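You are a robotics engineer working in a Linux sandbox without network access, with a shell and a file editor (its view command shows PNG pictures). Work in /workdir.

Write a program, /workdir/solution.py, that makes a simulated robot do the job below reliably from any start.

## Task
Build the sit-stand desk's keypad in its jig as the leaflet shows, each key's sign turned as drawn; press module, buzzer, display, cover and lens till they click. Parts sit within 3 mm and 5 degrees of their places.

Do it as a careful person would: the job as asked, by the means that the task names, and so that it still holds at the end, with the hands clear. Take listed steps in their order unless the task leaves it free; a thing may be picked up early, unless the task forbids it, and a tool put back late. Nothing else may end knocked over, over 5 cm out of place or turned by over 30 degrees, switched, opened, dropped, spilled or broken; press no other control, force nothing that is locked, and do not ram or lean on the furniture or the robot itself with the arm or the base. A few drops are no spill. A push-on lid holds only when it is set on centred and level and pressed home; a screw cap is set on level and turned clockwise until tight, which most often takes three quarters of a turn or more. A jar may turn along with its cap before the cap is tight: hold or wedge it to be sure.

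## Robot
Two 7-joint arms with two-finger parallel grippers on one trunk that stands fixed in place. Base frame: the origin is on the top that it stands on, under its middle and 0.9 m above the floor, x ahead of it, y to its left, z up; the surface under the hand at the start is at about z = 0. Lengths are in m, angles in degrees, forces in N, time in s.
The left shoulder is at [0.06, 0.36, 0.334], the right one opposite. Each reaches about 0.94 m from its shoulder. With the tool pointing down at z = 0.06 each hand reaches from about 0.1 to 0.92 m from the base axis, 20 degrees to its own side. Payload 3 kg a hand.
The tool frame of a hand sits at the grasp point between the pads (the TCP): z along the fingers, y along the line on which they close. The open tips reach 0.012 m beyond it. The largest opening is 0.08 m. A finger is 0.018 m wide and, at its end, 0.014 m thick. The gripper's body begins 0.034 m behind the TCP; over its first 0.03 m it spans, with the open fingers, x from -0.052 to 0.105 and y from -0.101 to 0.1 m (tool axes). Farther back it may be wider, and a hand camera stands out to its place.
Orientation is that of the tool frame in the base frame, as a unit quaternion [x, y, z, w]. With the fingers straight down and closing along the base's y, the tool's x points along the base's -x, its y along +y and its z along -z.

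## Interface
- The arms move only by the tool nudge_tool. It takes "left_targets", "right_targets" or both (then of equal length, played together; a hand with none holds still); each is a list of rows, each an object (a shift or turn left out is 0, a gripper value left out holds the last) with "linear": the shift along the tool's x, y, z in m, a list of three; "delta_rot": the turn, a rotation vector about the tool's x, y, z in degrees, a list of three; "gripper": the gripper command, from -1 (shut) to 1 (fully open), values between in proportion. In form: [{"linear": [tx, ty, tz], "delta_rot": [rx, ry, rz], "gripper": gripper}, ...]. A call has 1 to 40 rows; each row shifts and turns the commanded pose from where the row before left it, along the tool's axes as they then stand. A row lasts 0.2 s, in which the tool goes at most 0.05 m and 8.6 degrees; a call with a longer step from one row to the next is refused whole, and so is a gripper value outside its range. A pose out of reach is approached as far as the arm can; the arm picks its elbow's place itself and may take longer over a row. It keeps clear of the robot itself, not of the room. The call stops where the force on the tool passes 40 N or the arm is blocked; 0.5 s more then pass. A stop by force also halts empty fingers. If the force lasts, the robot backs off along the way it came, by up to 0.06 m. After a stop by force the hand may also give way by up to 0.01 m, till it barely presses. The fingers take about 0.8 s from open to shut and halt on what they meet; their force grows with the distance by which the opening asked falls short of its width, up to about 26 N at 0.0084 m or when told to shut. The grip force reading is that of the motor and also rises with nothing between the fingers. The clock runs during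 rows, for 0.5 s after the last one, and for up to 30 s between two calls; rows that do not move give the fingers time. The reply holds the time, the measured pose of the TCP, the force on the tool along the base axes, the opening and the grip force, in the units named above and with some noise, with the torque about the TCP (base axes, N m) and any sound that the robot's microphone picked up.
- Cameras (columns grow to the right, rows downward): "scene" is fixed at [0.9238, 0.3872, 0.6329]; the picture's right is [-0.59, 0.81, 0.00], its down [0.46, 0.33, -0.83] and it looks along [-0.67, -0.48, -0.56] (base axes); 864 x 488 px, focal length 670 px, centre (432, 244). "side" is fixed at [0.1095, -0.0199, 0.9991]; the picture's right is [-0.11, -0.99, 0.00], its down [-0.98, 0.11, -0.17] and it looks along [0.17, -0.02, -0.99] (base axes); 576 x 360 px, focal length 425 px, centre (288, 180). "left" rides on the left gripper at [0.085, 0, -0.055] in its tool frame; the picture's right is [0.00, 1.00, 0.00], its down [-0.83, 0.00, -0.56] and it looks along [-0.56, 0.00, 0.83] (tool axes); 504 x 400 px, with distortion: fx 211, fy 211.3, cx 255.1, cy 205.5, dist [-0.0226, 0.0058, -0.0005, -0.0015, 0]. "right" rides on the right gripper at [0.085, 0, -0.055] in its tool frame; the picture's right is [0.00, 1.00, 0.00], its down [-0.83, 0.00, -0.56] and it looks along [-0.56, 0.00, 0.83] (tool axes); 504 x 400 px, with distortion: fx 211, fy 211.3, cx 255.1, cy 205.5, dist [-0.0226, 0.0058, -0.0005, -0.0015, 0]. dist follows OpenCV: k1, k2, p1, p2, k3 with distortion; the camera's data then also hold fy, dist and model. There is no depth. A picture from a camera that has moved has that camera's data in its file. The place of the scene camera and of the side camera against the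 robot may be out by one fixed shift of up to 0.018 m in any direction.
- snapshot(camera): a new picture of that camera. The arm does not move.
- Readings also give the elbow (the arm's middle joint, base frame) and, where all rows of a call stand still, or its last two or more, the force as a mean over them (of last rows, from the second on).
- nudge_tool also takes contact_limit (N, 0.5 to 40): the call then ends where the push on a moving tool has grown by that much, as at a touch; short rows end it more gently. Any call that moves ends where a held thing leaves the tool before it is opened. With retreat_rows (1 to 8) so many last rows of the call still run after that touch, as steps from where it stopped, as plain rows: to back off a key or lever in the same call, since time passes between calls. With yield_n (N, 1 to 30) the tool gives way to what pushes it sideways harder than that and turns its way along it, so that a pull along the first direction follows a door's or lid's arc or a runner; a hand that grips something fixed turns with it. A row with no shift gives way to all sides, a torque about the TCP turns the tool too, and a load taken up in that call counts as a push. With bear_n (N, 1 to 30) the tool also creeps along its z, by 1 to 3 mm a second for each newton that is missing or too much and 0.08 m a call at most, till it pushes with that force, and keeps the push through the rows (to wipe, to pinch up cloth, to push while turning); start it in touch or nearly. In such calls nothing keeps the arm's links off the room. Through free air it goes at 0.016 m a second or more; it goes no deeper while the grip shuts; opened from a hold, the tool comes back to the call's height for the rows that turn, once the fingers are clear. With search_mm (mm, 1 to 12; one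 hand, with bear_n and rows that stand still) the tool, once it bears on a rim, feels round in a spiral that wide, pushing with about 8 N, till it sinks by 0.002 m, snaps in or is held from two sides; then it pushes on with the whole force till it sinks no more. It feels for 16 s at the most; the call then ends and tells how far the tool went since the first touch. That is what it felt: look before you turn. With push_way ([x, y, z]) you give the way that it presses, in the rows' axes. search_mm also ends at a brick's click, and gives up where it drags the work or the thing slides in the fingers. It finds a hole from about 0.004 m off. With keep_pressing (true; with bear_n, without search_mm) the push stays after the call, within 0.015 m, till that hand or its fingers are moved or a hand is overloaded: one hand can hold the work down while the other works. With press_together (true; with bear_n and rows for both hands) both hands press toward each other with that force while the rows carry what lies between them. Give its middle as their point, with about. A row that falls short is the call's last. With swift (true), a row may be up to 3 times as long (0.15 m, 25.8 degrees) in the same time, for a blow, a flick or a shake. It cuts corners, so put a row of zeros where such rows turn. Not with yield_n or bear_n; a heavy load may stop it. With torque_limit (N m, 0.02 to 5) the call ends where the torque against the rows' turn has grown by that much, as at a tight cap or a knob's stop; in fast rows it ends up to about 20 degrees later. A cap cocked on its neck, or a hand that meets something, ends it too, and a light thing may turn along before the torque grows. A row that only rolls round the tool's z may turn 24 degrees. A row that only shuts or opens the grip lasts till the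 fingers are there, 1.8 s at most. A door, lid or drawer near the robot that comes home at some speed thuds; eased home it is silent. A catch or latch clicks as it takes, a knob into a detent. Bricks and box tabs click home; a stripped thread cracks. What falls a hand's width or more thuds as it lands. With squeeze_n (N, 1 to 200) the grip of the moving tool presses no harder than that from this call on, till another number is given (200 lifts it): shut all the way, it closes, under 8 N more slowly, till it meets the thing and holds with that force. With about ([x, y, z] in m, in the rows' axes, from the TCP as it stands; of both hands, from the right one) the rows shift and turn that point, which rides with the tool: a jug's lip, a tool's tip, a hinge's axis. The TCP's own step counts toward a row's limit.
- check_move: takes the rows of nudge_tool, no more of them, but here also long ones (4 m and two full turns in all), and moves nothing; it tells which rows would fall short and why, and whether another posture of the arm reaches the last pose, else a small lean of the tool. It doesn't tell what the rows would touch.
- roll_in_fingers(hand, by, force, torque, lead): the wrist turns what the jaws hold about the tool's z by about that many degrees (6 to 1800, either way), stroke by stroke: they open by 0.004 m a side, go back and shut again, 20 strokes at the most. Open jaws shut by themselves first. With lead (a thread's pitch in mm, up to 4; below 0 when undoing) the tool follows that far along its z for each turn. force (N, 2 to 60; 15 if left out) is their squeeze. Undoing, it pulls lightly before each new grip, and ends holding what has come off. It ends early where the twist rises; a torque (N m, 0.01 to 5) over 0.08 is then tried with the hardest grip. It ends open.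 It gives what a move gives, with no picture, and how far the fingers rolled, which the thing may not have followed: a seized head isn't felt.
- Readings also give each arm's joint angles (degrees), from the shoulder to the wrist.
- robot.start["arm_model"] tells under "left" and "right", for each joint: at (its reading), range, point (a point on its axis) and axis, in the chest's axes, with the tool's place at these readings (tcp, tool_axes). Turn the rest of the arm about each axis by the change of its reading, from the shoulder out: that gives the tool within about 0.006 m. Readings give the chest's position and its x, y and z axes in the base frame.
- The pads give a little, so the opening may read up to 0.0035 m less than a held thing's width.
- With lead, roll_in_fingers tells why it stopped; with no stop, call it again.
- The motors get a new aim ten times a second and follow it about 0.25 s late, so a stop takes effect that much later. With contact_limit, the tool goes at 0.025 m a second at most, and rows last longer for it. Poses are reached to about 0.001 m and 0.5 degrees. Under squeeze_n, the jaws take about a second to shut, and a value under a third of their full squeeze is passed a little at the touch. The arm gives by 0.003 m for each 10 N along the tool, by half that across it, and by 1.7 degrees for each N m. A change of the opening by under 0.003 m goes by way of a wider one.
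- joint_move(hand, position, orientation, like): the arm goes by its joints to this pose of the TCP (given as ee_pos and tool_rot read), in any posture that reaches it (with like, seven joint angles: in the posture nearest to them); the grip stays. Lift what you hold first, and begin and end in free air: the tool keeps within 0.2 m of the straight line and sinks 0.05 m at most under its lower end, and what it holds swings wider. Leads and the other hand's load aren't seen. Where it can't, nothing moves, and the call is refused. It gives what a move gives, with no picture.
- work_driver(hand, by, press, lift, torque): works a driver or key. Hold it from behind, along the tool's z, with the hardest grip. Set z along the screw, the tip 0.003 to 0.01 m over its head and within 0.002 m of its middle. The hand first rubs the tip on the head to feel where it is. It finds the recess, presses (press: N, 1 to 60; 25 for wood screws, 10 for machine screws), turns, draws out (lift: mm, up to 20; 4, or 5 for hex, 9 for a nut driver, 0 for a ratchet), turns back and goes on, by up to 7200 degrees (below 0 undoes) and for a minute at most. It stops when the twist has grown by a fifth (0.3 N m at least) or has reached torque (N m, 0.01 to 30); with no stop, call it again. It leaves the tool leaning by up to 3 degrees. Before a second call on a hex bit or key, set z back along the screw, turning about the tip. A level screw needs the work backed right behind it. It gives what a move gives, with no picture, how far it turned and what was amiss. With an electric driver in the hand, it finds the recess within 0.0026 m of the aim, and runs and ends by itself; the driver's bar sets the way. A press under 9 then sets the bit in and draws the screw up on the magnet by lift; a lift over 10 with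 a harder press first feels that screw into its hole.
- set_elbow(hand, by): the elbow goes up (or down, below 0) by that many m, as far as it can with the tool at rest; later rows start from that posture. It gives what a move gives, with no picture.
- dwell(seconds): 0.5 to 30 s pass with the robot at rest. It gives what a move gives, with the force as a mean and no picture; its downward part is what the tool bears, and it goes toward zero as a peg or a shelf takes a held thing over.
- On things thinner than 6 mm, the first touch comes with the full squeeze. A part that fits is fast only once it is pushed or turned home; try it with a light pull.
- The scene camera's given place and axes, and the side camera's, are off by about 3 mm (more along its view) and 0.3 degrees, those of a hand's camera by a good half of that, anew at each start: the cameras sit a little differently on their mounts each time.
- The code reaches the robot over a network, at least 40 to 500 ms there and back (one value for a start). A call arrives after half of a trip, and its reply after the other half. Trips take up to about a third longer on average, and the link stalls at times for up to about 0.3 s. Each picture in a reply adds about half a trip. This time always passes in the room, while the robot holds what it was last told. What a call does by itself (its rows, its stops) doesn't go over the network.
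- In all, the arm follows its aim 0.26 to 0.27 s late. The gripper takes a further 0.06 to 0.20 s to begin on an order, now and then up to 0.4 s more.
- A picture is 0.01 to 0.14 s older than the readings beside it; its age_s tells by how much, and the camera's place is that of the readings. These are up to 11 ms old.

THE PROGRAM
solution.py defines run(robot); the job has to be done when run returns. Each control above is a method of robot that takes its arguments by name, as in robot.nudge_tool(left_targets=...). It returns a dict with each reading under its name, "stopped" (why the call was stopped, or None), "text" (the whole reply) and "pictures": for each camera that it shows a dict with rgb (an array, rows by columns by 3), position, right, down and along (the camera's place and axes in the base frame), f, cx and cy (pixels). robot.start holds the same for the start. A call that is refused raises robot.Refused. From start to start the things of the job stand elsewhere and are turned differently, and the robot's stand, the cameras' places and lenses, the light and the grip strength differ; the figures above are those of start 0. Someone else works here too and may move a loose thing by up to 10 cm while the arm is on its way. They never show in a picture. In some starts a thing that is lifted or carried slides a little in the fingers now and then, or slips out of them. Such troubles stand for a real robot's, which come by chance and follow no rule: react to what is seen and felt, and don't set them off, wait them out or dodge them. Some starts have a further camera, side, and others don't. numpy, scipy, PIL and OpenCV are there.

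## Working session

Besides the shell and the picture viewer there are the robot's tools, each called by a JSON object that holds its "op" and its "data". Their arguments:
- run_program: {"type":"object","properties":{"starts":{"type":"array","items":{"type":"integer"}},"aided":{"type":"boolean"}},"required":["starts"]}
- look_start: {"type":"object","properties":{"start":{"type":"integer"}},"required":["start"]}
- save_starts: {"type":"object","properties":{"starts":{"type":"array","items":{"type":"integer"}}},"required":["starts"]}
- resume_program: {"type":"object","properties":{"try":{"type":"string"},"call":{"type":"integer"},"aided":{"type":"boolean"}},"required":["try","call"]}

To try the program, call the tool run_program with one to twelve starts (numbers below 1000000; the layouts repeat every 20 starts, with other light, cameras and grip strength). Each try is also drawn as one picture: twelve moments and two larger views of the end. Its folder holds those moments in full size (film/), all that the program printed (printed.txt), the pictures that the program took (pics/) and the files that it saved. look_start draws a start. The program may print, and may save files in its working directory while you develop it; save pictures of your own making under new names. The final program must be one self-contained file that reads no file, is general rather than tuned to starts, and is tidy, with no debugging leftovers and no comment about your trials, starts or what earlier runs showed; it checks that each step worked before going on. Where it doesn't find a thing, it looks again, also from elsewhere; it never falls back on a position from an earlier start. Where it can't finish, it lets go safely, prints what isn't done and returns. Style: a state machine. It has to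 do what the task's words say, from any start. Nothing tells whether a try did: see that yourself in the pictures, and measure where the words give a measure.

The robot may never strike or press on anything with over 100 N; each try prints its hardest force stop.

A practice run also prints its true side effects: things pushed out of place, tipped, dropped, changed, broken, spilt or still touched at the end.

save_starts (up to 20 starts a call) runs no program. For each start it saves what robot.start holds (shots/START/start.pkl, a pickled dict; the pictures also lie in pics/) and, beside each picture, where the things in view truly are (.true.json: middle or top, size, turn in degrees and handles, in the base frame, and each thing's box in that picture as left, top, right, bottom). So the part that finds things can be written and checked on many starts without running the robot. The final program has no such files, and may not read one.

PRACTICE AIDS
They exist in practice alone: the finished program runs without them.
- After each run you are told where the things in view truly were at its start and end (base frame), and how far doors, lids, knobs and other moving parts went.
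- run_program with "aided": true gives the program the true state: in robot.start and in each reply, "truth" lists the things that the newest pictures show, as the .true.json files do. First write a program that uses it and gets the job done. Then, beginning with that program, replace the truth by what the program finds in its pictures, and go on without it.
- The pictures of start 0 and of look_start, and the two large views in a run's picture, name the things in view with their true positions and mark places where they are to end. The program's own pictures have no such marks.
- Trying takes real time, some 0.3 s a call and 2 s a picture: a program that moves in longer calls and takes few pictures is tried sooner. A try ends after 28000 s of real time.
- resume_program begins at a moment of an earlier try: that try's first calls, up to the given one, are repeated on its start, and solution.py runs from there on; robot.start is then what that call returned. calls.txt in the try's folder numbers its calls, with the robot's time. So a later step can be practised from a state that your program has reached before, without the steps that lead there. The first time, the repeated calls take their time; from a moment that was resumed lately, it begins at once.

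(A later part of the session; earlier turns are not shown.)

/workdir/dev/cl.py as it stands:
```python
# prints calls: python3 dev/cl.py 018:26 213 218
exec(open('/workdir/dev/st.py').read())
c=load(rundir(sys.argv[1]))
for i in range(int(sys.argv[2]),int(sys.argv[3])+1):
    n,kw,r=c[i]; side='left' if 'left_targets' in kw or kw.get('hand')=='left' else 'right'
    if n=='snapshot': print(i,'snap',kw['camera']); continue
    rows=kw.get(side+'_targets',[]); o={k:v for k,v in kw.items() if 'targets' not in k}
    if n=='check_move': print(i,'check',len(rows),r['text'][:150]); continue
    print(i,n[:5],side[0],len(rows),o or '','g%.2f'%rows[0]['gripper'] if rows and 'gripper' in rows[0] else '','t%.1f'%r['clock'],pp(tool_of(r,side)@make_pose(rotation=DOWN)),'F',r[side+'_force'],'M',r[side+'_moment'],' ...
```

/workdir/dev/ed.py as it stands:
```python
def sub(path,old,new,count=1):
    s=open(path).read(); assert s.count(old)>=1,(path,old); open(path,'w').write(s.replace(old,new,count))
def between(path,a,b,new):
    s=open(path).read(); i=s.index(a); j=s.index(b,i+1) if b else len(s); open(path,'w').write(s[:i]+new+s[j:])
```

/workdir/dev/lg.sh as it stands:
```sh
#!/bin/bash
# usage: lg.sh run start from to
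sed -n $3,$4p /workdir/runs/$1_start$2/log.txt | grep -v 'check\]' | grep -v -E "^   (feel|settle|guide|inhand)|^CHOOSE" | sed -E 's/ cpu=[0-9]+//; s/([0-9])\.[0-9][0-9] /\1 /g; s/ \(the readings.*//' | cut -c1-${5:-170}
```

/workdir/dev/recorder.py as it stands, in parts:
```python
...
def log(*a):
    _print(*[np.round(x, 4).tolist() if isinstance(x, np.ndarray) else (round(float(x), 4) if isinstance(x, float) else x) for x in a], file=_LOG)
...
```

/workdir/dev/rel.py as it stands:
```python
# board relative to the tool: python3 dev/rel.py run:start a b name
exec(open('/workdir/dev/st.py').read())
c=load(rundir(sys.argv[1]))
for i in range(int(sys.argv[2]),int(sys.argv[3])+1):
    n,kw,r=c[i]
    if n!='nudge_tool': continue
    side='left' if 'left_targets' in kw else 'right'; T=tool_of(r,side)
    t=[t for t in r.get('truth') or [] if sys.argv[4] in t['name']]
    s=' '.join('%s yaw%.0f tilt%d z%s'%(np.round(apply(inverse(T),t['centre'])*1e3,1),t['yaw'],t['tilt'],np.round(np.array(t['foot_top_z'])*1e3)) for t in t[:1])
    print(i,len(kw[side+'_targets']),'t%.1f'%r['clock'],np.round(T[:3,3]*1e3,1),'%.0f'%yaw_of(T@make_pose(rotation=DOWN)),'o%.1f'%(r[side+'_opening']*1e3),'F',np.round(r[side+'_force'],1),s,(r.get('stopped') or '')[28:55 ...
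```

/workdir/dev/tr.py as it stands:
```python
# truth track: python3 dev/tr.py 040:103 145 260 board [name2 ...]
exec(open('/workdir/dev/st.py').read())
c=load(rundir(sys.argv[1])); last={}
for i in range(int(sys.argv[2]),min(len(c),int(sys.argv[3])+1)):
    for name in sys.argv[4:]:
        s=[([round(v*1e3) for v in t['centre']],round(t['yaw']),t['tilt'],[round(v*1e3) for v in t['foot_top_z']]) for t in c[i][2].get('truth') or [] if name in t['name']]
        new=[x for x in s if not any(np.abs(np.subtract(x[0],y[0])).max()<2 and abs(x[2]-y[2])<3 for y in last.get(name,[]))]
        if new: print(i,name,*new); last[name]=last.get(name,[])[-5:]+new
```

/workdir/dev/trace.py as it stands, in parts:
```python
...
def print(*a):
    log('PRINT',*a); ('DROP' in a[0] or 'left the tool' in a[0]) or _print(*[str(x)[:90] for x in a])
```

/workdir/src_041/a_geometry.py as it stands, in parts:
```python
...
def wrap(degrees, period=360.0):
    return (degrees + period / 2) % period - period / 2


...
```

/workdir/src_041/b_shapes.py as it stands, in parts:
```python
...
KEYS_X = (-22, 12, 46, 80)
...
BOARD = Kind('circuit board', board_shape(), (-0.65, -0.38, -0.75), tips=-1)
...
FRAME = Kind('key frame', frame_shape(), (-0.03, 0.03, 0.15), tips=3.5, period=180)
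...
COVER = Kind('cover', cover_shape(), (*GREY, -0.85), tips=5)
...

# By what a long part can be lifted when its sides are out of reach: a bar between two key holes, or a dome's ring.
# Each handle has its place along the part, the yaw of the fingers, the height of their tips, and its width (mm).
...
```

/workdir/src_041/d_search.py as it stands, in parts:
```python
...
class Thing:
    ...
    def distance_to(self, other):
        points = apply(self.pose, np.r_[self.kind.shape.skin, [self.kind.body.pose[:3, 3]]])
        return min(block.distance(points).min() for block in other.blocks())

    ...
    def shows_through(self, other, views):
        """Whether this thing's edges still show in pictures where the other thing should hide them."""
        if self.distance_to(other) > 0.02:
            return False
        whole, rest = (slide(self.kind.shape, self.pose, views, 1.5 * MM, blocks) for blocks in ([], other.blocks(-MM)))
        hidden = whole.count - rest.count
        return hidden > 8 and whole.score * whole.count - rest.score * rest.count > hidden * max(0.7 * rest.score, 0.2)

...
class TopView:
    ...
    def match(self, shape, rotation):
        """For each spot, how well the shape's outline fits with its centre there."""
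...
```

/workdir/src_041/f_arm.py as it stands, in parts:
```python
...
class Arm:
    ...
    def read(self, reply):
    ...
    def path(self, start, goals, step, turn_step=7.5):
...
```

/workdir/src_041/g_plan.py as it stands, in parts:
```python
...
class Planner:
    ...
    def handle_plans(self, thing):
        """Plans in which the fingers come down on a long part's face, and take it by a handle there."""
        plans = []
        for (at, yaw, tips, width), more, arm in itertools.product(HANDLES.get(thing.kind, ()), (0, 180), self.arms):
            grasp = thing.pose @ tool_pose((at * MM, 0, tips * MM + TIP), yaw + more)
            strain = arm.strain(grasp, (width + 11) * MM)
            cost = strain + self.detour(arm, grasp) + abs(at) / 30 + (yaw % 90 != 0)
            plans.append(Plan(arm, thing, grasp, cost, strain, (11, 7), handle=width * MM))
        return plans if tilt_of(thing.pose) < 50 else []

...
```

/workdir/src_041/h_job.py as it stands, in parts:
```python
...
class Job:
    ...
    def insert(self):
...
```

```bash
cd /workdir && python3 - <<'E'
import sys; sys.path.insert(0,'dev')
from ed import *
sub('src/d_search.py',"        if self.distance_to(other) > 0.02:\n","        if not views or self.distance_to(other) > 0.02:\n")
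E
cat dev/surv.py dev/st.py; (nohup python3 dev/srch.py /tmp/s40.txt 040 041 039 038 037 > /tmp/s40.err 2>&1 &)
```

```text
# survey and inspections replayed against the truth: python3 dev/surv.py OUT run:start ...
exec(open('/workdir/dev/st.py').read())
import re, multiprocessing as mp
cv2.setNumThreads(1)
TR={'circuit board':BOARD,'radio module':MODULE,'buzzer':BUZZER,'height display':DISPLAY,'key dome':DOME,'key frame':FRAME,'arrow keycap':ARROW,'sit keycap':SIT,'stand keycap':STAND,'keypad cover':COVER,'display lens':LENS}
def judge(t,truth):
    T=[x for x in truth if TR.get(x['name']) is t.kind]
    if not T: return '?'
    x=min(T,key=lambda x:np.linalg.norm(t.centre-x['centre'])); e=np.linalg.norm(t.centre-x['centre']-MM*Z)*1e3; dt=abs(tilt_of(t.pose)-x['tilt'])
    dy=abs(wrap(yaw_of(t.pose)-x['yaw'],t.kind.period)) if t.kind.period and x['tilt']<45 else 0
    return '' if e<3 and dt<12 and dy<8 else 'BAD %s %s e%.1f tilt %.0f/%d dy%.0f s%.2f'%(t.kind.name,np.round(t.centre*1e3),e,tilt_of(t.pose),x['tilt'],dy,t.score)
def job(a):
    d=rundir(a); c=load(d); first=states(d)[0][0]; b,arms=bench_at(d,first); V=[]; out=[]
    for side,arm in zip(('right','left'),arms):
        own=[view_at(c,i,arms) for i in [i for i in range(10,first) if c[i][0]=='snapshot' and c[i][1]['camera']==side][:9]]
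        arm.mount.balance(own); V+=own
    truth=list({(t['name'],tuple(t['centre'])):t for n,kw,r in c[1:first] for t in r.get('truth') or [] if t['name'] in TR}.values())
    old=[judge(t,truth) for t in b.loose]+['missing '+k.name for k in b.missing()]
    b.loose=[]; b.risers=[]; b.search(V,layers=[0])
    new=[judge(t,truth) for t in b.loose]+['missing '+k.name for k in b.missing()]
    out.append('%s survey old %s\n                 new %s min %.2f'%(a,[x for x in old if x],[x for x in new if x],min(t.score for t in b.loose)))
    L=open(d+'/log.txt').read().split('\n'); n=0
    for k,l in enumerate(L):
        m=re.match(r'INSPECT #(\d+)',l)
        if not m or not L[k-1].startswith('   plan') and not L[k-2].startswith('   plan'): continue
        pl=L[k-1] if L[k-1].startswith('   plan') else L[k-2]
        lo=int(m.group(1)); end=int(next(re.match(r'[A-Z_]+ #(\d+)',x).group(1) for x in L[k+1:] if re.match(r'[A-Z_]+ #',x)))
        idx=[i for i in range(lo+1,end+1) if c[i][0]=='snapshot']
        if not idx: continue
        bb,_=bench_at(d,lo); g=np.array(pl.split('grasp')[1].split()[:3],float)*MM
        t=min([t for t in bb.loose if t.kind.name in pl],key=lambda t:np.linalg.norm(t.centre-g),default=None)
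        if t is None: continue
        truth=c[idx[-1]][2].get('truth') or []
        ba,_=bench_at(d,end); o=[x for x in ba.loose if x.kind is t.kind and np.linalg.norm(x.centre-t.centre)<0.04]
        o=judge(min(o,key=lambda x:np.linalg.norm(x.centre-t.centre)),truth) if o else 'gone'
        bb.measure(t,[view_at(c,i,arms) for i in idx]); j=judge(t,truth) if t in bb.loose else 'gone'; n+=1
        if (o or j) and j!='?': out.append('     #%d old %s | new %s'%(lo,o,j))
    return '\n'.join(out)+'\n     %d inspections'%n
if __name__=='__main__':
    with mp.Pool(2) as p, open(sys.argv[1],'w',buffering=1) as f:
        for r in p.imap(job,sys.argv[2:]): f.write(r+'\n')
# bench from a run's states.pkl
exec(open('/workdir/dev/lib.py').read())
from calls import load
ALL={s.kind.name:s.kind for s in STEPS}
def states(d):
    f=open(d+'/states.pkl','rb'); out=[]
    while True:
        try: out.append(pickle.load(f))
        except EOFError: return out
def rundir(a): return _g.glob('/workdir/runs/'+a.replace(':','_start'))[0]
class Rb: start=pickle.load(open('/workdir/shots/0/start.pkl','rb'))
def bench_at(d,n):
    s=[s for s in states(d) if s[0]<=n][-1]; b=Bench()
    b.loose=[Thing(ALL[k],p,sc) for k,p,sc in s[2]]
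    b.built={STEPS[i]:Thing(STEPS[i].kind,p) for i,p in s[3].items()}; b.jig=s[4]
    b.mat,b.leaflet,*b.risers=[Block(v['pose'],v['half'],v['round']) for v in s[5]]
    if b.risers:
        s0=states(d)[0]; b.stands={ALL[k]:p for k,p,sc in s0[2] if ALL[k] in RISERS}
    arms=[Arm(Rb,'right',[]),Arm(Rb,'left',[])]
    for a,(e,o,w,*k) in zip(arms,s[6]): a.mount.contrast=(k or [48.0])[0]; a.pose=a.aim=a.rest; a.mount.error=e; a.mount.offsets=[o]*99; a.mount.white=w
    return b,arms
def view_at(c,i,arms):
    n,kw,r=c[i]; side=kw['camera']; j=max(k for k in range(i) if side+'_ee_pos' in c[k][2] and c[k][0]!='check_move')
    return View(r['pictures'][side],tool_of(c[j][2],side),c[j][2][side+'_opening'],arms[side=='left'].mount)
def why(b,pts,but=None):
    names={id(TABLE):'table',id(b.mat):'mat'}
    for i,bl in enumerate(b.obstacles(but)):
        d=bl.distance(pts)
        if d.min()<0.0004: print('    hits',names.get(id(bl),i),np.round(bl.pose[:3,3]*1e3),np.round(bl.half*1e3),'by %.1f'%(d.min()*1e3),'at',np.round(pts[d.argmin()]*1e3))
```

```bash
cd /workdir && python3 dev/summ.py 041 | cut -c1-400; grep -h -c handle runs/041*/log.txt; sed -n 1,80p dev/trace.py
```

```text
== 041_start100 real s 1104 cpu s 198 calls 450
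  survey 127, board/r 465 [L21 INSPE15 CARRY3 RECOV5 SEARC10 LAY_D1 L36:DROP; L71:DROP; L117:the fingers met something on the way down; L134:stopped in row 3 (right hand): the held thing le; L157:the fingers did not get all the way down], module/r 0 [L197  L199:radio module, buzzer, display, key dome, key dom]
== 041_start102 real s 854 cpu s 111 calls 327
  survey 157, board/r 300 c16 [L23 INSPE6 CARRY3 RECOV5 SEARC5 LAY_D2 L38:DROP; L61:stopped in row 3 (right hand): the held thing le; L85:stopped in row 7 (right hand): the held thing le; L104:DROP; L129:stopped in row 7 (right hand): the held thing le], module/r 0 [L158  L160:radio module, buzzer, display, key dome, key dom]
== 041_start103 real s 824 cpu s 99 calls 359
  survey 126, board/l 291 [L21 INSPE8 CARRY3 RECOV4 SEARC4 LAY_D4 L36:DROP; L55:stopped in row 1 (right hand): the held thing le; L90:stopped in row 4 (right hand): the held thing le; unw; L131:DROP], module/l 0 [L156  L158:radio module, buzzer, display, key dome, key dom]
== 041_start105 real s 905 cpu s 129 calls 370
  survey 119, board/r 306 [L21 INSPE10 CARRY3 RECOV4 SEARC4 LAY_D3 L36:DROP; L75:DROP; L95:stopped in row 3 (right hand): the held thing le; L113:stopped in row 2 (right hand): the force on the ], module/r 0 [L161  L163:radio module, buzzer, display, key dome, key dom]
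== 041_start107 real s 649 cpu s 74 calls 261
  survey 139, board/r 189 [L21 INSPE5 CARRY3 RECOV2 SEARC2 LAY_D1 L36:DROP; L70:DROP], module/r 0 [L99  L101:radio module, buzzer, display, key dome, key dom]
== 041_start109 real s 996 cpu s 95 calls 406
  survey 130, board/r 395 w24 [L21 INSPE9 CARRY5 RECOV3 SEARC4 LAY_D4 INSER3 L37:DROP; L59:DROP; L80:stopped in row 1 (right hand): the held thing le; L144:it does not go in; L157:it does not go in], module/r 0 [L189  L191:radio module, buzzer, display, key dome, key dom]
== 041_start111 real s 1185 cpu s 170 calls 465
  survey 158, board/l 523 [L20 SEARC8 INSPE9 CARRY3 RECOV5 LAY_D3 L38:DROP; L73:DROP; L109:stopped in row 1 (left hand): the held thing lef; L128:stopped in row 3 (left hand): the held thing lef; L148:stopped in row 3 (left hand): the held thing lef], module/l 0 [L173  L175:radio module, buzzer, display, key dome, key dom]
== 041_start112 real s 697 cpu s 78 calls 263
  survey 131, board/r 187 [L21 INSPE5 CARRY3 RECOV2 SEARC2 LAY_D1 L36:DROP; L76:DROP], module/r 0 [L101  L103:radio module, buzzer, display, key dome, key dom]
== 041_start114 real s 976 cpu s 148 calls 410
  survey 124, board/l 382 [L21 INSPE10 CARRY3 RECOV5 SEARC5 LAY_D4 L37:DROP; L57:stopped in row 3 (right hand): the held thing le; L77:stopped in row 6 (right hand): the held thing le; L117:DROP; L140:stopped in row 3 (right hand): the held thing le], module/l 0 [L188  L190:radio module, buzzer, display, key dome, key dom]
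== 041_start115 real s 532 cpu s 66 calls 232
  survey 136, board/r 154 [L21 INSPE3 CARRY3 RECOV2 SEARC2 L37:DROP; L59:DROP], module/r 0 [L84  L86:radio module, buzzer, display, key dome, key dom]
== 041_start117 real s 705 cpu s 89 calls 263
  survey 129, board/r 189 [L21 INSPE5 CARRY3 RECOV2 SEARC2 LAY_D1 L36:DROP; L76:DROP], module/r 0 [L101  L103:radio module, buzzer, display, key dome, key dom]
== 041_start118 real s 547 cpu s 70 calls 276
  survey 118, board/r 176 [L21 INSPE6 CARRY3 RECOV2 SEARC3 LAY_D1 L37:DROP; L80:DROP], module/r 0 [L109  L111:radio module, buzzer, display, key dome, key dom]
0
0
0
0
0
0
0
0
0
0
0
0


# ================= development only: logs the states
def pp(P): return ' '.join('%.2f'%v for v in np.r_[P[:3,3]*1e3,turn_of(P[:3,:3]@turn(Z,-yaw_of(P)))[:2],yaw_of(P)])
def _wrap(cls,name,after=None,before=None):
    f=getattr(cls,name)
    def g(*a,**k):
        b=before(*a,**k) if before else None
        r=f(*a,**k)
        if after: after(r,b,*a,**k)
        return r
    setattr(cls,name,g)
def _state_before(name):
    def f(job):
        globals()['JOB']=job
        log(f'{name} #{REC._n} t={REC.clock} cpu={_time.process_time():.0f} {job.arm.side} {job.step.kind.name if job.step else ""}')
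        if name in('CHOOSE_GRASP','NEXT_STEP'):
            _pickle.dump((REC._n,name,[(t.kind.name,t.pose,t.score) for t in job.bench.loose],{STEPS.index(s):t.pose for s,t in job.bench.built.items()},job.bench.jig,[vars(b) for b in (job.bench.mat,job.bench.leaflet,*job.bench.risers)],[(a.mount.error,np.median(a.mount.offsets,axis=0),a.mount.white,a.mount.contrast) for a in job.arms]),_STATES); _STATES.flush()
    return f
_STATES=open('states.pkl','wb')
for _s in State:
    if _s is not State.END: _wrap(Job,_s.name.lower(),before=_state_before(_s.name))
_wrap(Job,'choose_grasp',after=lambda r,b,j: r in(State.PICK,State.INSPECT) and log('   plan',j.plan.arm.side,j.plan.thing.kind.name,'direct' if j.plan.seat is not None else 'shift','cost %.1f'%j.plan.cost,'open %.0f'%(j.plan.opening*1e3),'grasp',pp(j.plan.grasp@make_pose(rotation=DOWN))))
_wrap(Job,'calibrate',after=lambda r,b,j: log('   jig',pp(r),j.arm.mount.error*[1e3,1e3,1e3,1,1,1,1e2]))
_wrap(Bench,'add',after=lambda r,b,s,t: log('   found',t.kind.name,pp(t.pose),'%.2f'%t.score))
_wrap(Bench,'measure',before=lambda s,t,v:t.pose,after=lambda r,b,s,t,v: log('   measure',t.kind.name,pp(t.pose),'%.2f'%t.score,'moved %.1f'%(np.linalg.norm(t.pose[:3,3]-b[:3,3])*1e3),len(v)))
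_wrap(Bench,'drop_vanished',before=lambda s,v:list(s.loose),after=lambda r,b,s,v:[log('   vanished',t.kind.name,pp(t.pose)) for t in b if t not in s.loose])
_wrap(Bench,'measure_placed',after=lambda r,b,s,st,v: log('   placed',st.kind.name,pp(inverse(s.place_of(st))@r.pose),'%.2f'%r.score,len(v)))
_wrap(Bench,'line_up',after=lambda r,b,s,g,v,bl:[log('   guide',g.name,pp(inverse(s.jig)@t.pose)) for t in s.built.values() if t.kind is g])
def _z(j):
    if j.held and j.plan.seat is not None and _STATE_NOW()=='insert': return pp(inverse(j.bench.place_of(j.step))@j.arm.pose@j.grip@inverse(j.plan.seat)@j.step.pose)
    return pp(j.arm.pose@make_pose(rotation=DOWN))
def _STATE_NOW():
    import sys
    f=sys._getframe()
    while f:
        if f.f_code.co_name=='insert': return 'insert'
        f=f.f_back
for _n in('feel','bear'):
    _wrap(Arm,_n,after=lambda r,b,a,*x,_n=_n,**k: log('  ',_n,r,x[0] if _n=='bear' else '',k or '',_z(JOB),a.force))
_wrap(Arm,'settle',after=lambda r,b,a,g,**k: log('   settle',np.round((a.pose[:3,3]-g[:3,3])*1e3,1),'%.1f'%gap_between(a.pose,g)[1]))
_wrap(Arm,'grip',after=lambda r,b,a,w: log('   closed %.1f'%(a.opening*1e3)))
_wrap(Job,'unwind',before=lambda j:(pp(j.arm.pose@make_pose(rotation=DOWN)),np.round(j.arm.joints)),after=lambda r,b,j: log('   unwound',j.arm.side,*b,'->',pp(j.arm.pose@make_pose(rotation=DOWN)),np.round(j.arm.joints)))
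_fit=fit_shape
def fit_shape(shape,start,views,freedom,*a,**k):
    r=_fit(shape,start,views,freedom,*a,**k)
    if freedom[1]==0.2: _G.append((r,views[0]))
    return r
_G=[]
def _grip(r,b,j,v):
    if _G:
        for f in (_G[0][0],max((g[0] for g in _G[1:]),key=lambda f:f.score)):
            c=j.held.kind.shape.centre; e=v.tool@j.grip
            log('   inhand',np.round(v.tool[:3,:3].T@(apply(f.pose,c)-apply(e,c))*1e3,1),np.round(v.tool[:3,:3].T@turn_of(f.pose[:3,:3]@e[:3,:3].T),1),'%.2f'%f.score,f.count)
    _G.clear()
_wrap(Job,'measure_held',after=_grip)
_print=print
def print(*a):
    log('PRINT',*a); ('DROP' in a[0] or 'left the tool' in a[0]) or _print(*[str(x)[:90] for x in a])
```

```bash
cd /workdir && cat > dev/ring.py <<'E'
import sys,re,glob
for d in [d for a in sys.argv[1:] for d in sorted(glob.glob(f'/workdir/runs/{a}*'))]:
    L=open(d+'/log.txt').read().split('\n')
    for i,l in enumerate(L):
        if l.startswith('PICK') and 'circuit' in l:
            pl=next(x for x in L[i::-1] if x.startswith('   plan'))
            me=next(x for x in L[i::-1] if x.startswith('   measure'))
            j=next(k for k in range(i+1,len(L)) if re.match(r'[A-Z_]+ #',L[k])); j2=next(k for k in range(j+1,len(L)) if re.match(r'[A-Z_]+ #',L[k]))
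            cl=[x.strip() for x in L[i:j] if 'closed' in x]
            if 'shift' not in pl or 'circuit' not in pl: continue
            pr=[x[20:75] for x in L[i:j2] if x.startswith('PRINT')]
            g=[float(v) for v in pl.split('grasp')[1].split()]; m=[float(v) for v in me.split('board')[1].split()[:6]] if 'board' in me else [0]*6
            print(d[-12:],l.split()[1],pl.split('grasp')[0].split('shift')[1],'z%.0f'%g[2],'tilt %.0f %.0f'%(m[3],m[4]),'dyaw %.0f'%((g[5]-m[5]+90)%180-90),cl,L[j].split()[0],pr)
E
python3 dev/ring.py 041
```

```text
041_start100 #317  cost 0.3 open 64  z30 tilt -2 1 dyaw 0 [] RECOVER [' the fingers met something on the way down']
041_start100 #329  cost -1.0 open 32  z37 tilt -2 1 dyaw 0 ['closed 19.9'] RECOVER [' stopped in row 3 (right hand): the held thing left the']
041_start100 #380  cost -1.3 open 64  z29 tilt -3 -0 dyaw 0 [] RECOVER [' the fingers did not get all the way down']
041_start100 #396  cost -1.1 open 32  z37 tilt -3 -0 dyaw 0 ['closed 19.7'] LAY_DOWN []
041_start102 #168  cost -1.0 open 28  z29 tilt 1 -17 dyaw 0 ['closed 19.8'] RECOVER [' stopped in row 3 (right hand): the held thing left the']
041_start102 #203  cost -0.6 open 32  z32 tilt 1 -11 dyaw 0 ['closed 19.9'] LAY_DOWN [' stopped in row 7 (right hand): the held thing left the']
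041_start102 #266  cost -0.6 open 28  z31 tilt 1 -21 dyaw 0 ['closed 19.9'] LAY_DOWN [' stopped in row 7 (right hand): the held thing left the']
041_start103 #225  cost -1.1 open 28  z37 tilt 1 -18 dyaw 0 ['closed 20.0'] LAY_DOWN [' stopped in row 4 (right hand): the held thing left the']
041_start103 #259  cost -1.0 open 32  z36 tilt -4 21 dyaw 0 ['closed 20.0'] LAY_DOWN []
041_start105 #169  cost -1.0 open 32  z34 tilt 0 0 dyaw 0 ['closed 19.9'] LAY_DOWN []
041_start105 #236  cost -1.0 open 28  z32 tilt 4 -11 dyaw 0 ['closed 20.0'] LAY_DOWN [' stopped in row 3 (right hand): the held thing left the']
041_start105 #270  cost -0.7 open 28  z34 tilt 4 -10 dyaw 0 ['closed 20.0'] RECOVER [' stopped in row 2 (right hand): the force on the tool c']
041_start105 #301  cost -0.0 open 28  z32 tilt 3 -10 dyaw 48 ['closed 19.4'] LAY_DOWN []
041_start107 #169  cost -1.2 open 64  z33 tilt -6 1 dyaw -0 ['closed 49.6'] LAY_DOWN []
041_start109 #206  cost 0.1 open 32  z40 tilt -4 10 dyaw 0 ['closed 19.8'] LAY_DOWN [' stopped in row 1 (right hand): the held thing left the']
041_start109 #273  cost 0.1 open 28  z32 tilt 2 26 dyaw -48 ['closed 19.3'] LAY_DOWN []
041_start111 #243  cost -1.1 open 28  z30 tilt 0 -18 dyaw 0 ['closed 19.7'] LAY_DOWN []
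041_start111 #339  cost 0.6 open 28  z37 tilt 0 9 dyaw 0 ['closed 19.3'] LAY_DOWN [' stopped in row 1 (left hand): the held thing left the ']
041_start111 #374  cost -1.1 open 32  z33 tilt 0 -5 dyaw 0 ['closed 19.9'] RECOVER [' stopped in row 3 (left hand): the held thing left the ']
041_start111 #405  cost -1.1 open 32  z34 tilt -0 -2 dyaw 0 ['closed 19.4'] LAY_DOWN [' stopped in row 3 (left hand): the held thing left the ']
041_start112 #169  cost -1.1 open 32  z33 tilt -0 -3 dyaw 0 ['closed 19.5'] LAY_DOWN []
041_start114 #170  cost -1.1 open 28  z37 tilt 2 -17 dyaw 0 ['closed 19.7'] RECOVER [' stopped in row 3 (right hand): the held thing left the']
041_start114 #203  cost -0.7 open 28  z39 tilt -1 -23 dyaw 0 ['closed 19.8'] LAY_DOWN [' stopped in row 6 (right hand): the held thing left the']
041_start114 #237  cost -1.0 open 32  z34 tilt 0 0 dyaw 0 ['closed 20.1'] LAY_DOWN []
041_start114 #305  cost -1.0 open 32  z34 tilt 0 0 dyaw 0 ['closed 19.9'] LAY_DOWN [' stopped in row 3 (right hand): the held thing left the']
041_start114 #342  cost -1.0 open 32  z34 tilt 0 0 dyaw 0 ['closed 19.6'] LAY_DOWN []
041_start117 #169  cost -1.1 open 32  z34 tilt 0 0 dyaw 0 ['closed 19.8'] LAY_DOWN []
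041_start118 #170  cost -1.0 open 32  z33 tilt 0 -6 dyaw 0 ['closed 19.7'] LAY_DOWN []
```

```bash
cd /workdir && cat dev/pic.py; python3 dev/rel.py 041:117 169 180 circuit; python3 dev/rel.py 041:105 301 312 circuit;  python3 dev/rel.py 041:109 273 285 circuit; python3 dev/cl.py 041:117 160 170
```

```text
# python3 dev/pic.py RUN:START call call ... -> v/m.png (snapshots at or after these calls)
exec(open('/workdir/dev/st.py').read())
ims=[]
for a in sys.argv[1:]:
    if ':' in a: c=load(rundir(a)); continue
    i=next(i for i in range(int(a),len(c)) if c[i][0]=='snapshot'); im=np.array(list(c[i][2]['pictures'].values())[0]['rgb'])[:,:,::-1].copy()
    cv2.putText(im,str(i),(5,20),0,0.7,(0,0,255),2); ims.append(im)
while len(ims)%3: ims.append(ims[0]*0)
cv2.imwrite('/workdir/v/m.png',np.vstack([np.hstack(ims[i:i+3]) for i in range(0,len(ims),3)]))
170 1 t220.1 [323.9  -7.4  70.1] 91 o32.2 F [ 0.9 -0.2  0.3] [-10.5  -0.3  49.1] yaw-90 tilt0 z[19. 24.] 
171 7 t222.2 [324.1  -7.8  42.3] 91 o32.2 F [0.3 0.1 0.2] [-10.8  -0.1  21.3] yaw-90 tilt0 z[19. 24.] 
172 1 t223.0 [324.6  -8.5  42.6] 90 o32.2 F [0.4 0.8 1.1] [-11.5   0.5  21.6] yaw-90 tilt0 z[19. 24.] 
173 1 t223.8 [324.5  -8.4  42.5] 90 o32.2 F [ 0.2 -0.4  0. ] [-11.4   0.4  21.5] yaw-90 tilt0 z[19. 24.] 
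174 4 t225.3 [325.2  -8.2  33.6] 90 o32.2 F [-1.  -0.6  0.7] [-11.2   1.2  12.6] yaw-90 tilt0 z[19. 24.] 
175 1 t226.2 [324.   -8.4  33.7] 90 o32.2 F [0.9 0.2 0.3] [-11.4  -0.1  12.7] yaw-90 tilt0 z[19. 24.] 
176 4 t227.3 [324.3  -8.4  33.3] 90 o32.2 F [ 0.2 -0.6  1. ] [-11.4   0.3  12.3] yaw-90 tilt0 z[19. 24.] ): the force on the tool ch
177 1 t229.2 [324.3  -8.3  33.3] 90 o20.4 F [ 0.1 -0.3  1.3] [-11.3   0.2  12.3] yaw-90 tilt0 z[19. 24.] 
178 2 t230.2 [324.3  -8.3  33.3] 90 o19.8 F [ 0.4  0.  -0.1] [-11.3   0.2  12.3] yaw-90 tilt0 z[19. 24.] 
179 3 t231.4 [323.9  -8.2  45.7] 90 o19.7 F [ 0.   0.  -0.1] [-10.2  -3.2  13.7] yaw-104 tilt7 z[17. 46.] 
302 1 t367.1 [307.   91.3  67. ] 138 o27.8 F [-0.9 -0.2 -0.6] [-8.5 -8.3 47.3] yaw-90 tilt11 z[ 8. 34.] 
303 7 t369.1 [311.8  92.1  39.7] 138 o27.8 F [ 0.2 -0.2  0.4] [-9.2 -8.8 19.6] yaw-90 tilt11 z[ 8. 34.] 
304 1 t369.9 [311.   92.1  39.4] 138 o27.8 F [-0.6 -0.2 -0.1] [-8.7 -9.3 19.4] yaw-90 tilt11 z[ 8. 34.] 
305 1 t370.6 [311.   93.2  39.5] 138 o27.8 F [0.1 0.2 0. ] [-8.  -8.5 19.5] yaw-90 tilt11 z[ 8. 34.] 
306 4 t372.0 [311.6  93.4  31.8] 138 o27.8 F [0.  0.  0.8] [-7.6 -9.2 11.8] yaw-90 tilt11 z[ 8. 34.] 
307 4 t373.1 [312.1  93.4  31.8] 138 o27.8 F [-0.8 -0.1 -0.5] [-8.  -8.8 11.7] yaw-90 tilt10 z[ 8. 33.] ): the force on the tool ch
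308 1 t374.6 [312.   93.4  31.8] 138 o20.2 F [ 0.9 -0.6 -0.2] [-7.9 -8.9 11.7] yaw-88 tilt10 z[ 9. 33.] 
309 2 t375.6 [312.   93.4  31.8] 138 o19.4 F [0.2 0.2 0.6] [-7.9 -8.9 11.7] yaw-88 tilt10 z[ 9. 33.] 
310 3 t376.8 [313.3  93.9  44.1] 138 o19.4 F [-0.3 -0.9 -0.9] [-8.5 -9.  12. ] yaw-88 tilt10 z[21. 45.] 
274 3 t345.4 [306.6  63.1  63. ] 38 o28.0 F [-0.1  0.1  0.2] [-8.2  8.2 46.3] yaw-94 tilt26 z[ 8. 34.] 
275 1 t346.3 [307.8  63.1  62.9] 38 o28.0 F [ 1.2 -0.2  0.2] [-7.7  8.6 46.7] yaw-94 tilt26 z[ 8. 34.] 
276 7 t348.3 [295.5  63.6  38. ] 38 o28.0 F [-0.6 -0.1 -0.7] [-7.9  8.9 18.9] yaw-94 tilt26 z[ 8. 34.] 
277 1 t349.2 [295.5  63.3  39. ] 38 o28.0 F [-0.2  0.7 -0.8] [-8.4  8.8 19.8] yaw-94 tilt26 z[ 8. 34.] 
278 1 t350.1 [295.7  64.4  39. ] 38 o28.0 F [0.4 0.9 0.1] [-7.5  7.9 20. ] yaw-94 tilt26 z[ 8. 34.] 
279 4 t351.5 [292.4  64.5  32.8] 38 o28.0 F [ 0.1 -0.4 -0.5] [-7.8  7.9 12.9] yaw-94 tilt26 z[ 8. 34.] 
280 4 t352.8 [291.9  64.6  32.3] 38 o28.0 F [-1.  -0.5  0.5] [-8.   7.7 12.3] yaw-94 tilt26 z[ 8. 34.] ): the force on the tool ch
281 1 t354.2 [291.9  64.6  32.3] 38 o20.0 F [-0.8  0.2 -0.5] [-8.6  8.5 12.3] yaw-94 tilt26 z[ 8. 34.] 
282 2 t355.3 [292.   64.7  32.3] 38 o19.3 F [-0.4  0.4 -0.1] [-8.5  8.4 12.3] yaw-94 tilt26 z[ 8. 34.] 
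283 3 t356.5 [291.8  64.5  43.6] 38 o19.3 F [-0.6  0.4 -0.6] [-8.8  8.4 12.5] yaw-95 tilt29 z[13. 51.] 
160 check 8 every row is in reach
161 nudge r 3 {'squeeze_n': 200} g-0.20 t208.4 280.60 -39.20 77.40 -33.87 -0.24 90.25 F [0.1, 0.4, -0.8] M [-0.03, -0.01, 0.0] o32.2 0.1 [6, 32, 54, 134, -43, 70, 4]  
162 check 6 every row is in reach
163 check 5 every row is in reach
164 nudge r 5   t210.4 324.30 35.00 73.90 -25.24 -0.12 90.17 F [-0.3, 0.4, -1.5] M [0.0, -0.01, 0.0] o32.2 0.1 [10, 38, 51, 122, -46, 67, 2]  
165 snap right
166 check 6 every row is in reach
167 nudge r 6   t212.6 323.90 -7.50 70.10 -0.08 0.08 90.65 F [-0.4, -0.2, -0.5] M [-0.01, 0.01, 0.0] o32.2 0.1 [-12, 30, 56, 144, -55, 30, 1]  
168 snap right
169 check 4 every row is in reach
170 nudge r 1   t220.1 323.90 -7.40 70.10 -0.08 0.08 90.65 F [0.9, -0.2, 0.3] M [0.01, -0.01, 0.02] o32.2 0.0 [-12, 30, 56, 144, -55, 31, 1]  
```

```bash
cd /workdir && python3 - <<'E'
import sys; sys.path.insert(0,'dev')
from ed import *
between('src/b_shapes.py',"# By what a long part can be lifted",None,'''# By what a long part can be lifted when its sides are out of reach: a bar between two key holes, or the flats of a
# dome's twelve-sided ring. Each has its place along the part, the fingers' yaw, their tips' height, and a width.
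HANDLES = {COVER: [(-5, 90, 5, 10.3)], FRAME: [(0, 90, 3.5, 7.25)],
           BOARD: [(x, yaw, 2, 20.5) for x in KEYS_X[:3] for yaw in (-15, 15, -45, 45) if x > 0 or abs(yaw) < 45]}
''')
sub('src/g_plan.py',"abs(at) / 30 + (yaw % 90 != 0)","abs(at) / 30 + abs(wrap(yaw, 90)) / 60")
E
cat /tmp/s40.txt /tmp/s40.err; dev/lg.sh 041 109 21 189 150
```

```text
NEXT_STEP #126 t=130.2 right 
   plan right circuit board direct cost 0.8 open 64 grasp 429 184 28 0 0 90.14
INSPECT #128 t=130.2 right circuit board
   measure circuit board 429 184 16 0 0 -90 0 moved 0.2 2
   plan right circuit board direct cost -1.0 open 64 grasp 429 184 27 0 0 89.90
PICK #137 t=169.2 right circuit board
   closed 49.5
CARRY #146 t=181.7 right circuit board
   INJECT 8 8 []
PRINT circuit board: DROP
RECOVER #149 t=186.3 right circuit board
SEARCH #152 t=190.2 right circuit board
   found circuit board 416 175 16 0 -0 -90 0.86
   plan right circuit board direct cost 0.6 open 64 grasp 416 175 27 0 -0 89.66
INSPECT #162 t=194.7 right circuit board
   measure circuit board 416 175 16 0 -0 -90 0 moved 0.4 2
   plan right circuit board direct cost -1.0 open 64 grasp 416 175 27 0 -0 89.62
PICK #171 t=209.8 right circuit board
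   closed 49.1
CARRY #182 t=224.2 right circuit board
   INJECT 7 8 [('circuit board', [0.287, 0.079, 0.024], -89.0, 11)]
PRINT circuit board: DROP
RECOVER #185 t=228.3 right circuit board
SEARCH #188 t=232.3 right circuit board
   found circuit board 286 20 26 -3 10 90 0.90
   plan right circuit board shift cost 0.5 open 32 grasp 288 33 39 -3 10 90.24
INSPECT #197 t=236.8 right circuit board
   measure circuit board 286 78 22 -4 10 -89 0 moved 58.0 2
   plan right circuit board shift cost 0.1 open 32 grasp 289 33 39 -4 10 90.19
PICK #206 t=254.0 right circuit board
   closed 19.8
LAY_DOWN #216 t=270.4 right circuit board
   [219 nudge] stopped in row 1 (right hand): the held thing left the tool; the commanded pose is now the measured one
PRINT circuit board: stopped in row 1 (right hand): the held thing left the tool; the commanded pose is now the measured one
RECOVER #219 t=271.6 right circuit board
SEARCH #222 t=275.6 right circuit board
   found circuit board 284 77 20 1 25 -95 0.91
   plan right sit key shift cost 0.5 open 36 grasp 314 -25 27 0 0 11.33
INSPECT #232 t=281.9 right circuit board
   measure sit key 315 -25 9 -0 -0 100 0 moved 0.8 2
   plan right sit key shift cost -1.2 open 36 grasp 315 -25 27 -0 -0 10.90
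PICK #241 t=302.2 right circuit board
   closed 21.1
LAY_DOWN #249 t=314.7 right circuit board
   plan right circuit board shift cost 1.7 open 32 grasp 290 65 33 1 25 132.87
INSPECT #257 t=324.6 right circuit board
   measure circuit board 286 76 19 1 25 -94 0 moved 2.3 2
   plan right circuit board shift cost 1.7 open 28 grasp 292 64 32 1 25 37.96
INSPECT #265 t=331.1 right circuit board
   measure circuit board 286 76 19 1 26 -93 0 moved 0.1 2
   plan right circuit board shift cost 0.1 open 28 grasp 292 64 32 1 26 38.02
PICK #273 t=341.1 right circuit board
   closed 19.3
LAY_DOWN #283 t=356.5 right circuit board
   plan right circuit board direct cost 0.6 open 64 grasp 430 184 27 -0 0 89.84
INSPECT #292 t=365.2 right circuit board
   measure circuit board 432 218 16 -0 0 -93 0 moved 34.0 2
   plan right circuit board direct cost 1.2 open 64 grasp 430 188 27 -0 0 86.96
PICK #301 t=372.8 right circuit board
   closed 49.2
CARRY #309 t=384.2 right circuit board
INSERT #312 t=386.8 right circuit board
   bear None 3  0 0 11 0 0 -0 [0.1, -0.5, 0.0]
   bear None 3  -0 0 12 0 0 -0 [0.7, -0.1, 0.2]
   [324 nudge] the right tool went since the first touch: [-0.0029, -0.0002, -0.0002]
   bear None 8 {'search_mm': 3} -0 -2 11 0 -0 0 [0.5, -0.3, 2.0]
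PRINT circuit board: it does not go in
CARRY #326 t=424.2 right circuit board
INSERT #328 t=425.1 right circuit board
   bear None 3  0 0 11 -0 0 -0 [0.4, -0.1, 0.7]
   bear None 3  0 -0 12 -0 0 -0 [0.1, 0.1, -1.0]
   [340 nudge] the right tool went since the first touch: [-0.001, 0.0028, -0.0002]
   bear None 8 {'search_mm': 3} -1 -1 11 0 0 -0 [0.1, -0.2, 0.5]
PRINT circuit board: it does not go in
LAY_DOWN #342 t=462.5 right circuit board
   [353 set_e] right hand out of reach, approached as far as the arm can: row 1
   unwound right 430 152 62 -0 0 89 [26.0, 42.0, 30.0, 106.0, -32.0, 40.0, -16.0] -> 380 -149 299 -0 -0 0 [15.0, -28.0, 18.0, 151.0, 10.0, 57.0, 25.0]
SEARCH #354 t=480.0 right circuit board
   plan right circuit board direct cost 0.8 open 64 grasp 431 182 27 -0 -0 89.84
INSPECT #364 t=485.2 right circuit board
   measure circuit board 431 148 16 -0 0 -90 0 moved 34.0 2
   plan right circuit board direct cost 0.4 open 64 grasp 431 148 27 -0 0 89.82
INSPECT #372 t=493.2 right circuit board
   measure circuit board 431 148 16 0 0 -90 0 moved 0.2 2
   plan right circuit board direct cost -1.1 open 64 grasp 431 148 27 0 0 89.84
PICK #380 t=498.5 right circuit board
   closed 49.5
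CARRY #389 t=511.1 right circuit board
INSERT #392 t=513.5 right circuit board
CHECK #399 t=522.4 right circuit board
   placed circuit board -0 -0 -0 0 0 -0 0 2
NEXT_STEP #404 t=525.0 right circuit board
```

```bash
cd /workdir && grep -E "measure circ|found circ" runs/041_start109/log.txt; python3 dev/tr.py 041:109 283 400 circuit | head -30; python3 dev/pic.py 041:109 292 299 364 370 188 193
```

```text
   found circuit board 429.73 184.90 17.06 0.00 0.00 -89.86 0.89
   measure circuit board 429.72 184.98 16.83 0.00 0.00 -90.10 0.89 moved 0.2 2
   found circuit board 416.57 175.62 16.97 0.00 -0.00 -90.34 0.86
   measure circuit board 416.38 175.63 16.60 0.01 -0.00 -90.38 0.89 moved 0.4 2
   found circuit board 286.62 20.91 26.90 -3.96 10.13 90.24 0.90
   measure circuit board 286.33 78.77 22.82 -4.13 10.11 -89.81 0.90 moved 58.0 2
   found circuit board 284.99 77.46 20.57 1.81 25.98 -95.13 0.91
   measure circuit board 286.80 76.56 19.48 1.90 25.69 -94.04 0.87 moved 2.3 2
   measure circuit board 286.91 76.59 19.45 1.88 26.02 -93.98 0.84 moved 0.1 2
   measure circuit board 432.41 218.77 16.56 -0.07 0.22 -93.04 0.70 moved 34.0 2
   measure circuit board 431.16 148.62 16.61 -0.06 0.00 -90.18 0.88 moved 34.0 2
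   measure circuit board 431.25 148.45 16.65 0.01 0.00 -90.16 0.91 moved 0.2 2
283 circuit ([288, 77, 32], -95, 29, [13, 51])
286 circuit ([430, 185, 30], -93, 4, [22, 38])
287 circuit ([430, 185, 23], -93, 4, [15, 31])
288 circuit ([431, 185, 19], -93, 0, [16, 21])
309 circuit ([431, 185, 31], -93, 0, [28, 33])
311 circuit ([250, 15, 46], -89, 1, [44, 49])
313 circuit ([250, 15, 30], -89, 1, [27, 33])
324 circuit ([247, 16, 29], -91, 1, [25, 33])
326 circuit ([248, 16, 44], -90, 1, [40, 48])
330 circuit ([250, 16, 32], -90, 1, [28, 36])
340 circuit ([249, 19, 29], -89, 1, [26, 32])
342 circuit ([249, 18, 45], -90, 1, [41, 48])
345 circuit ([432, 149, 32], -90, 1, [28, 36])
346 circuit ([431, 149, 24], -90, 1, [20, 28])
347 circuit ([431, 149, 19], -90, 1, [16, 21])
390 circuit ([431, 148, 30], -90, 0, [28, 33])
391 circuit ([249, 50, 49], -90, 0, [46, 51])
393 circuit ([249, 50, 32], -90, 0, [30, 35])
397 circuit ([250, 50, 20], -90, 0, [17, 22])
398 circuit ([250, 51, 17], -90, 0, [14, 19])
```

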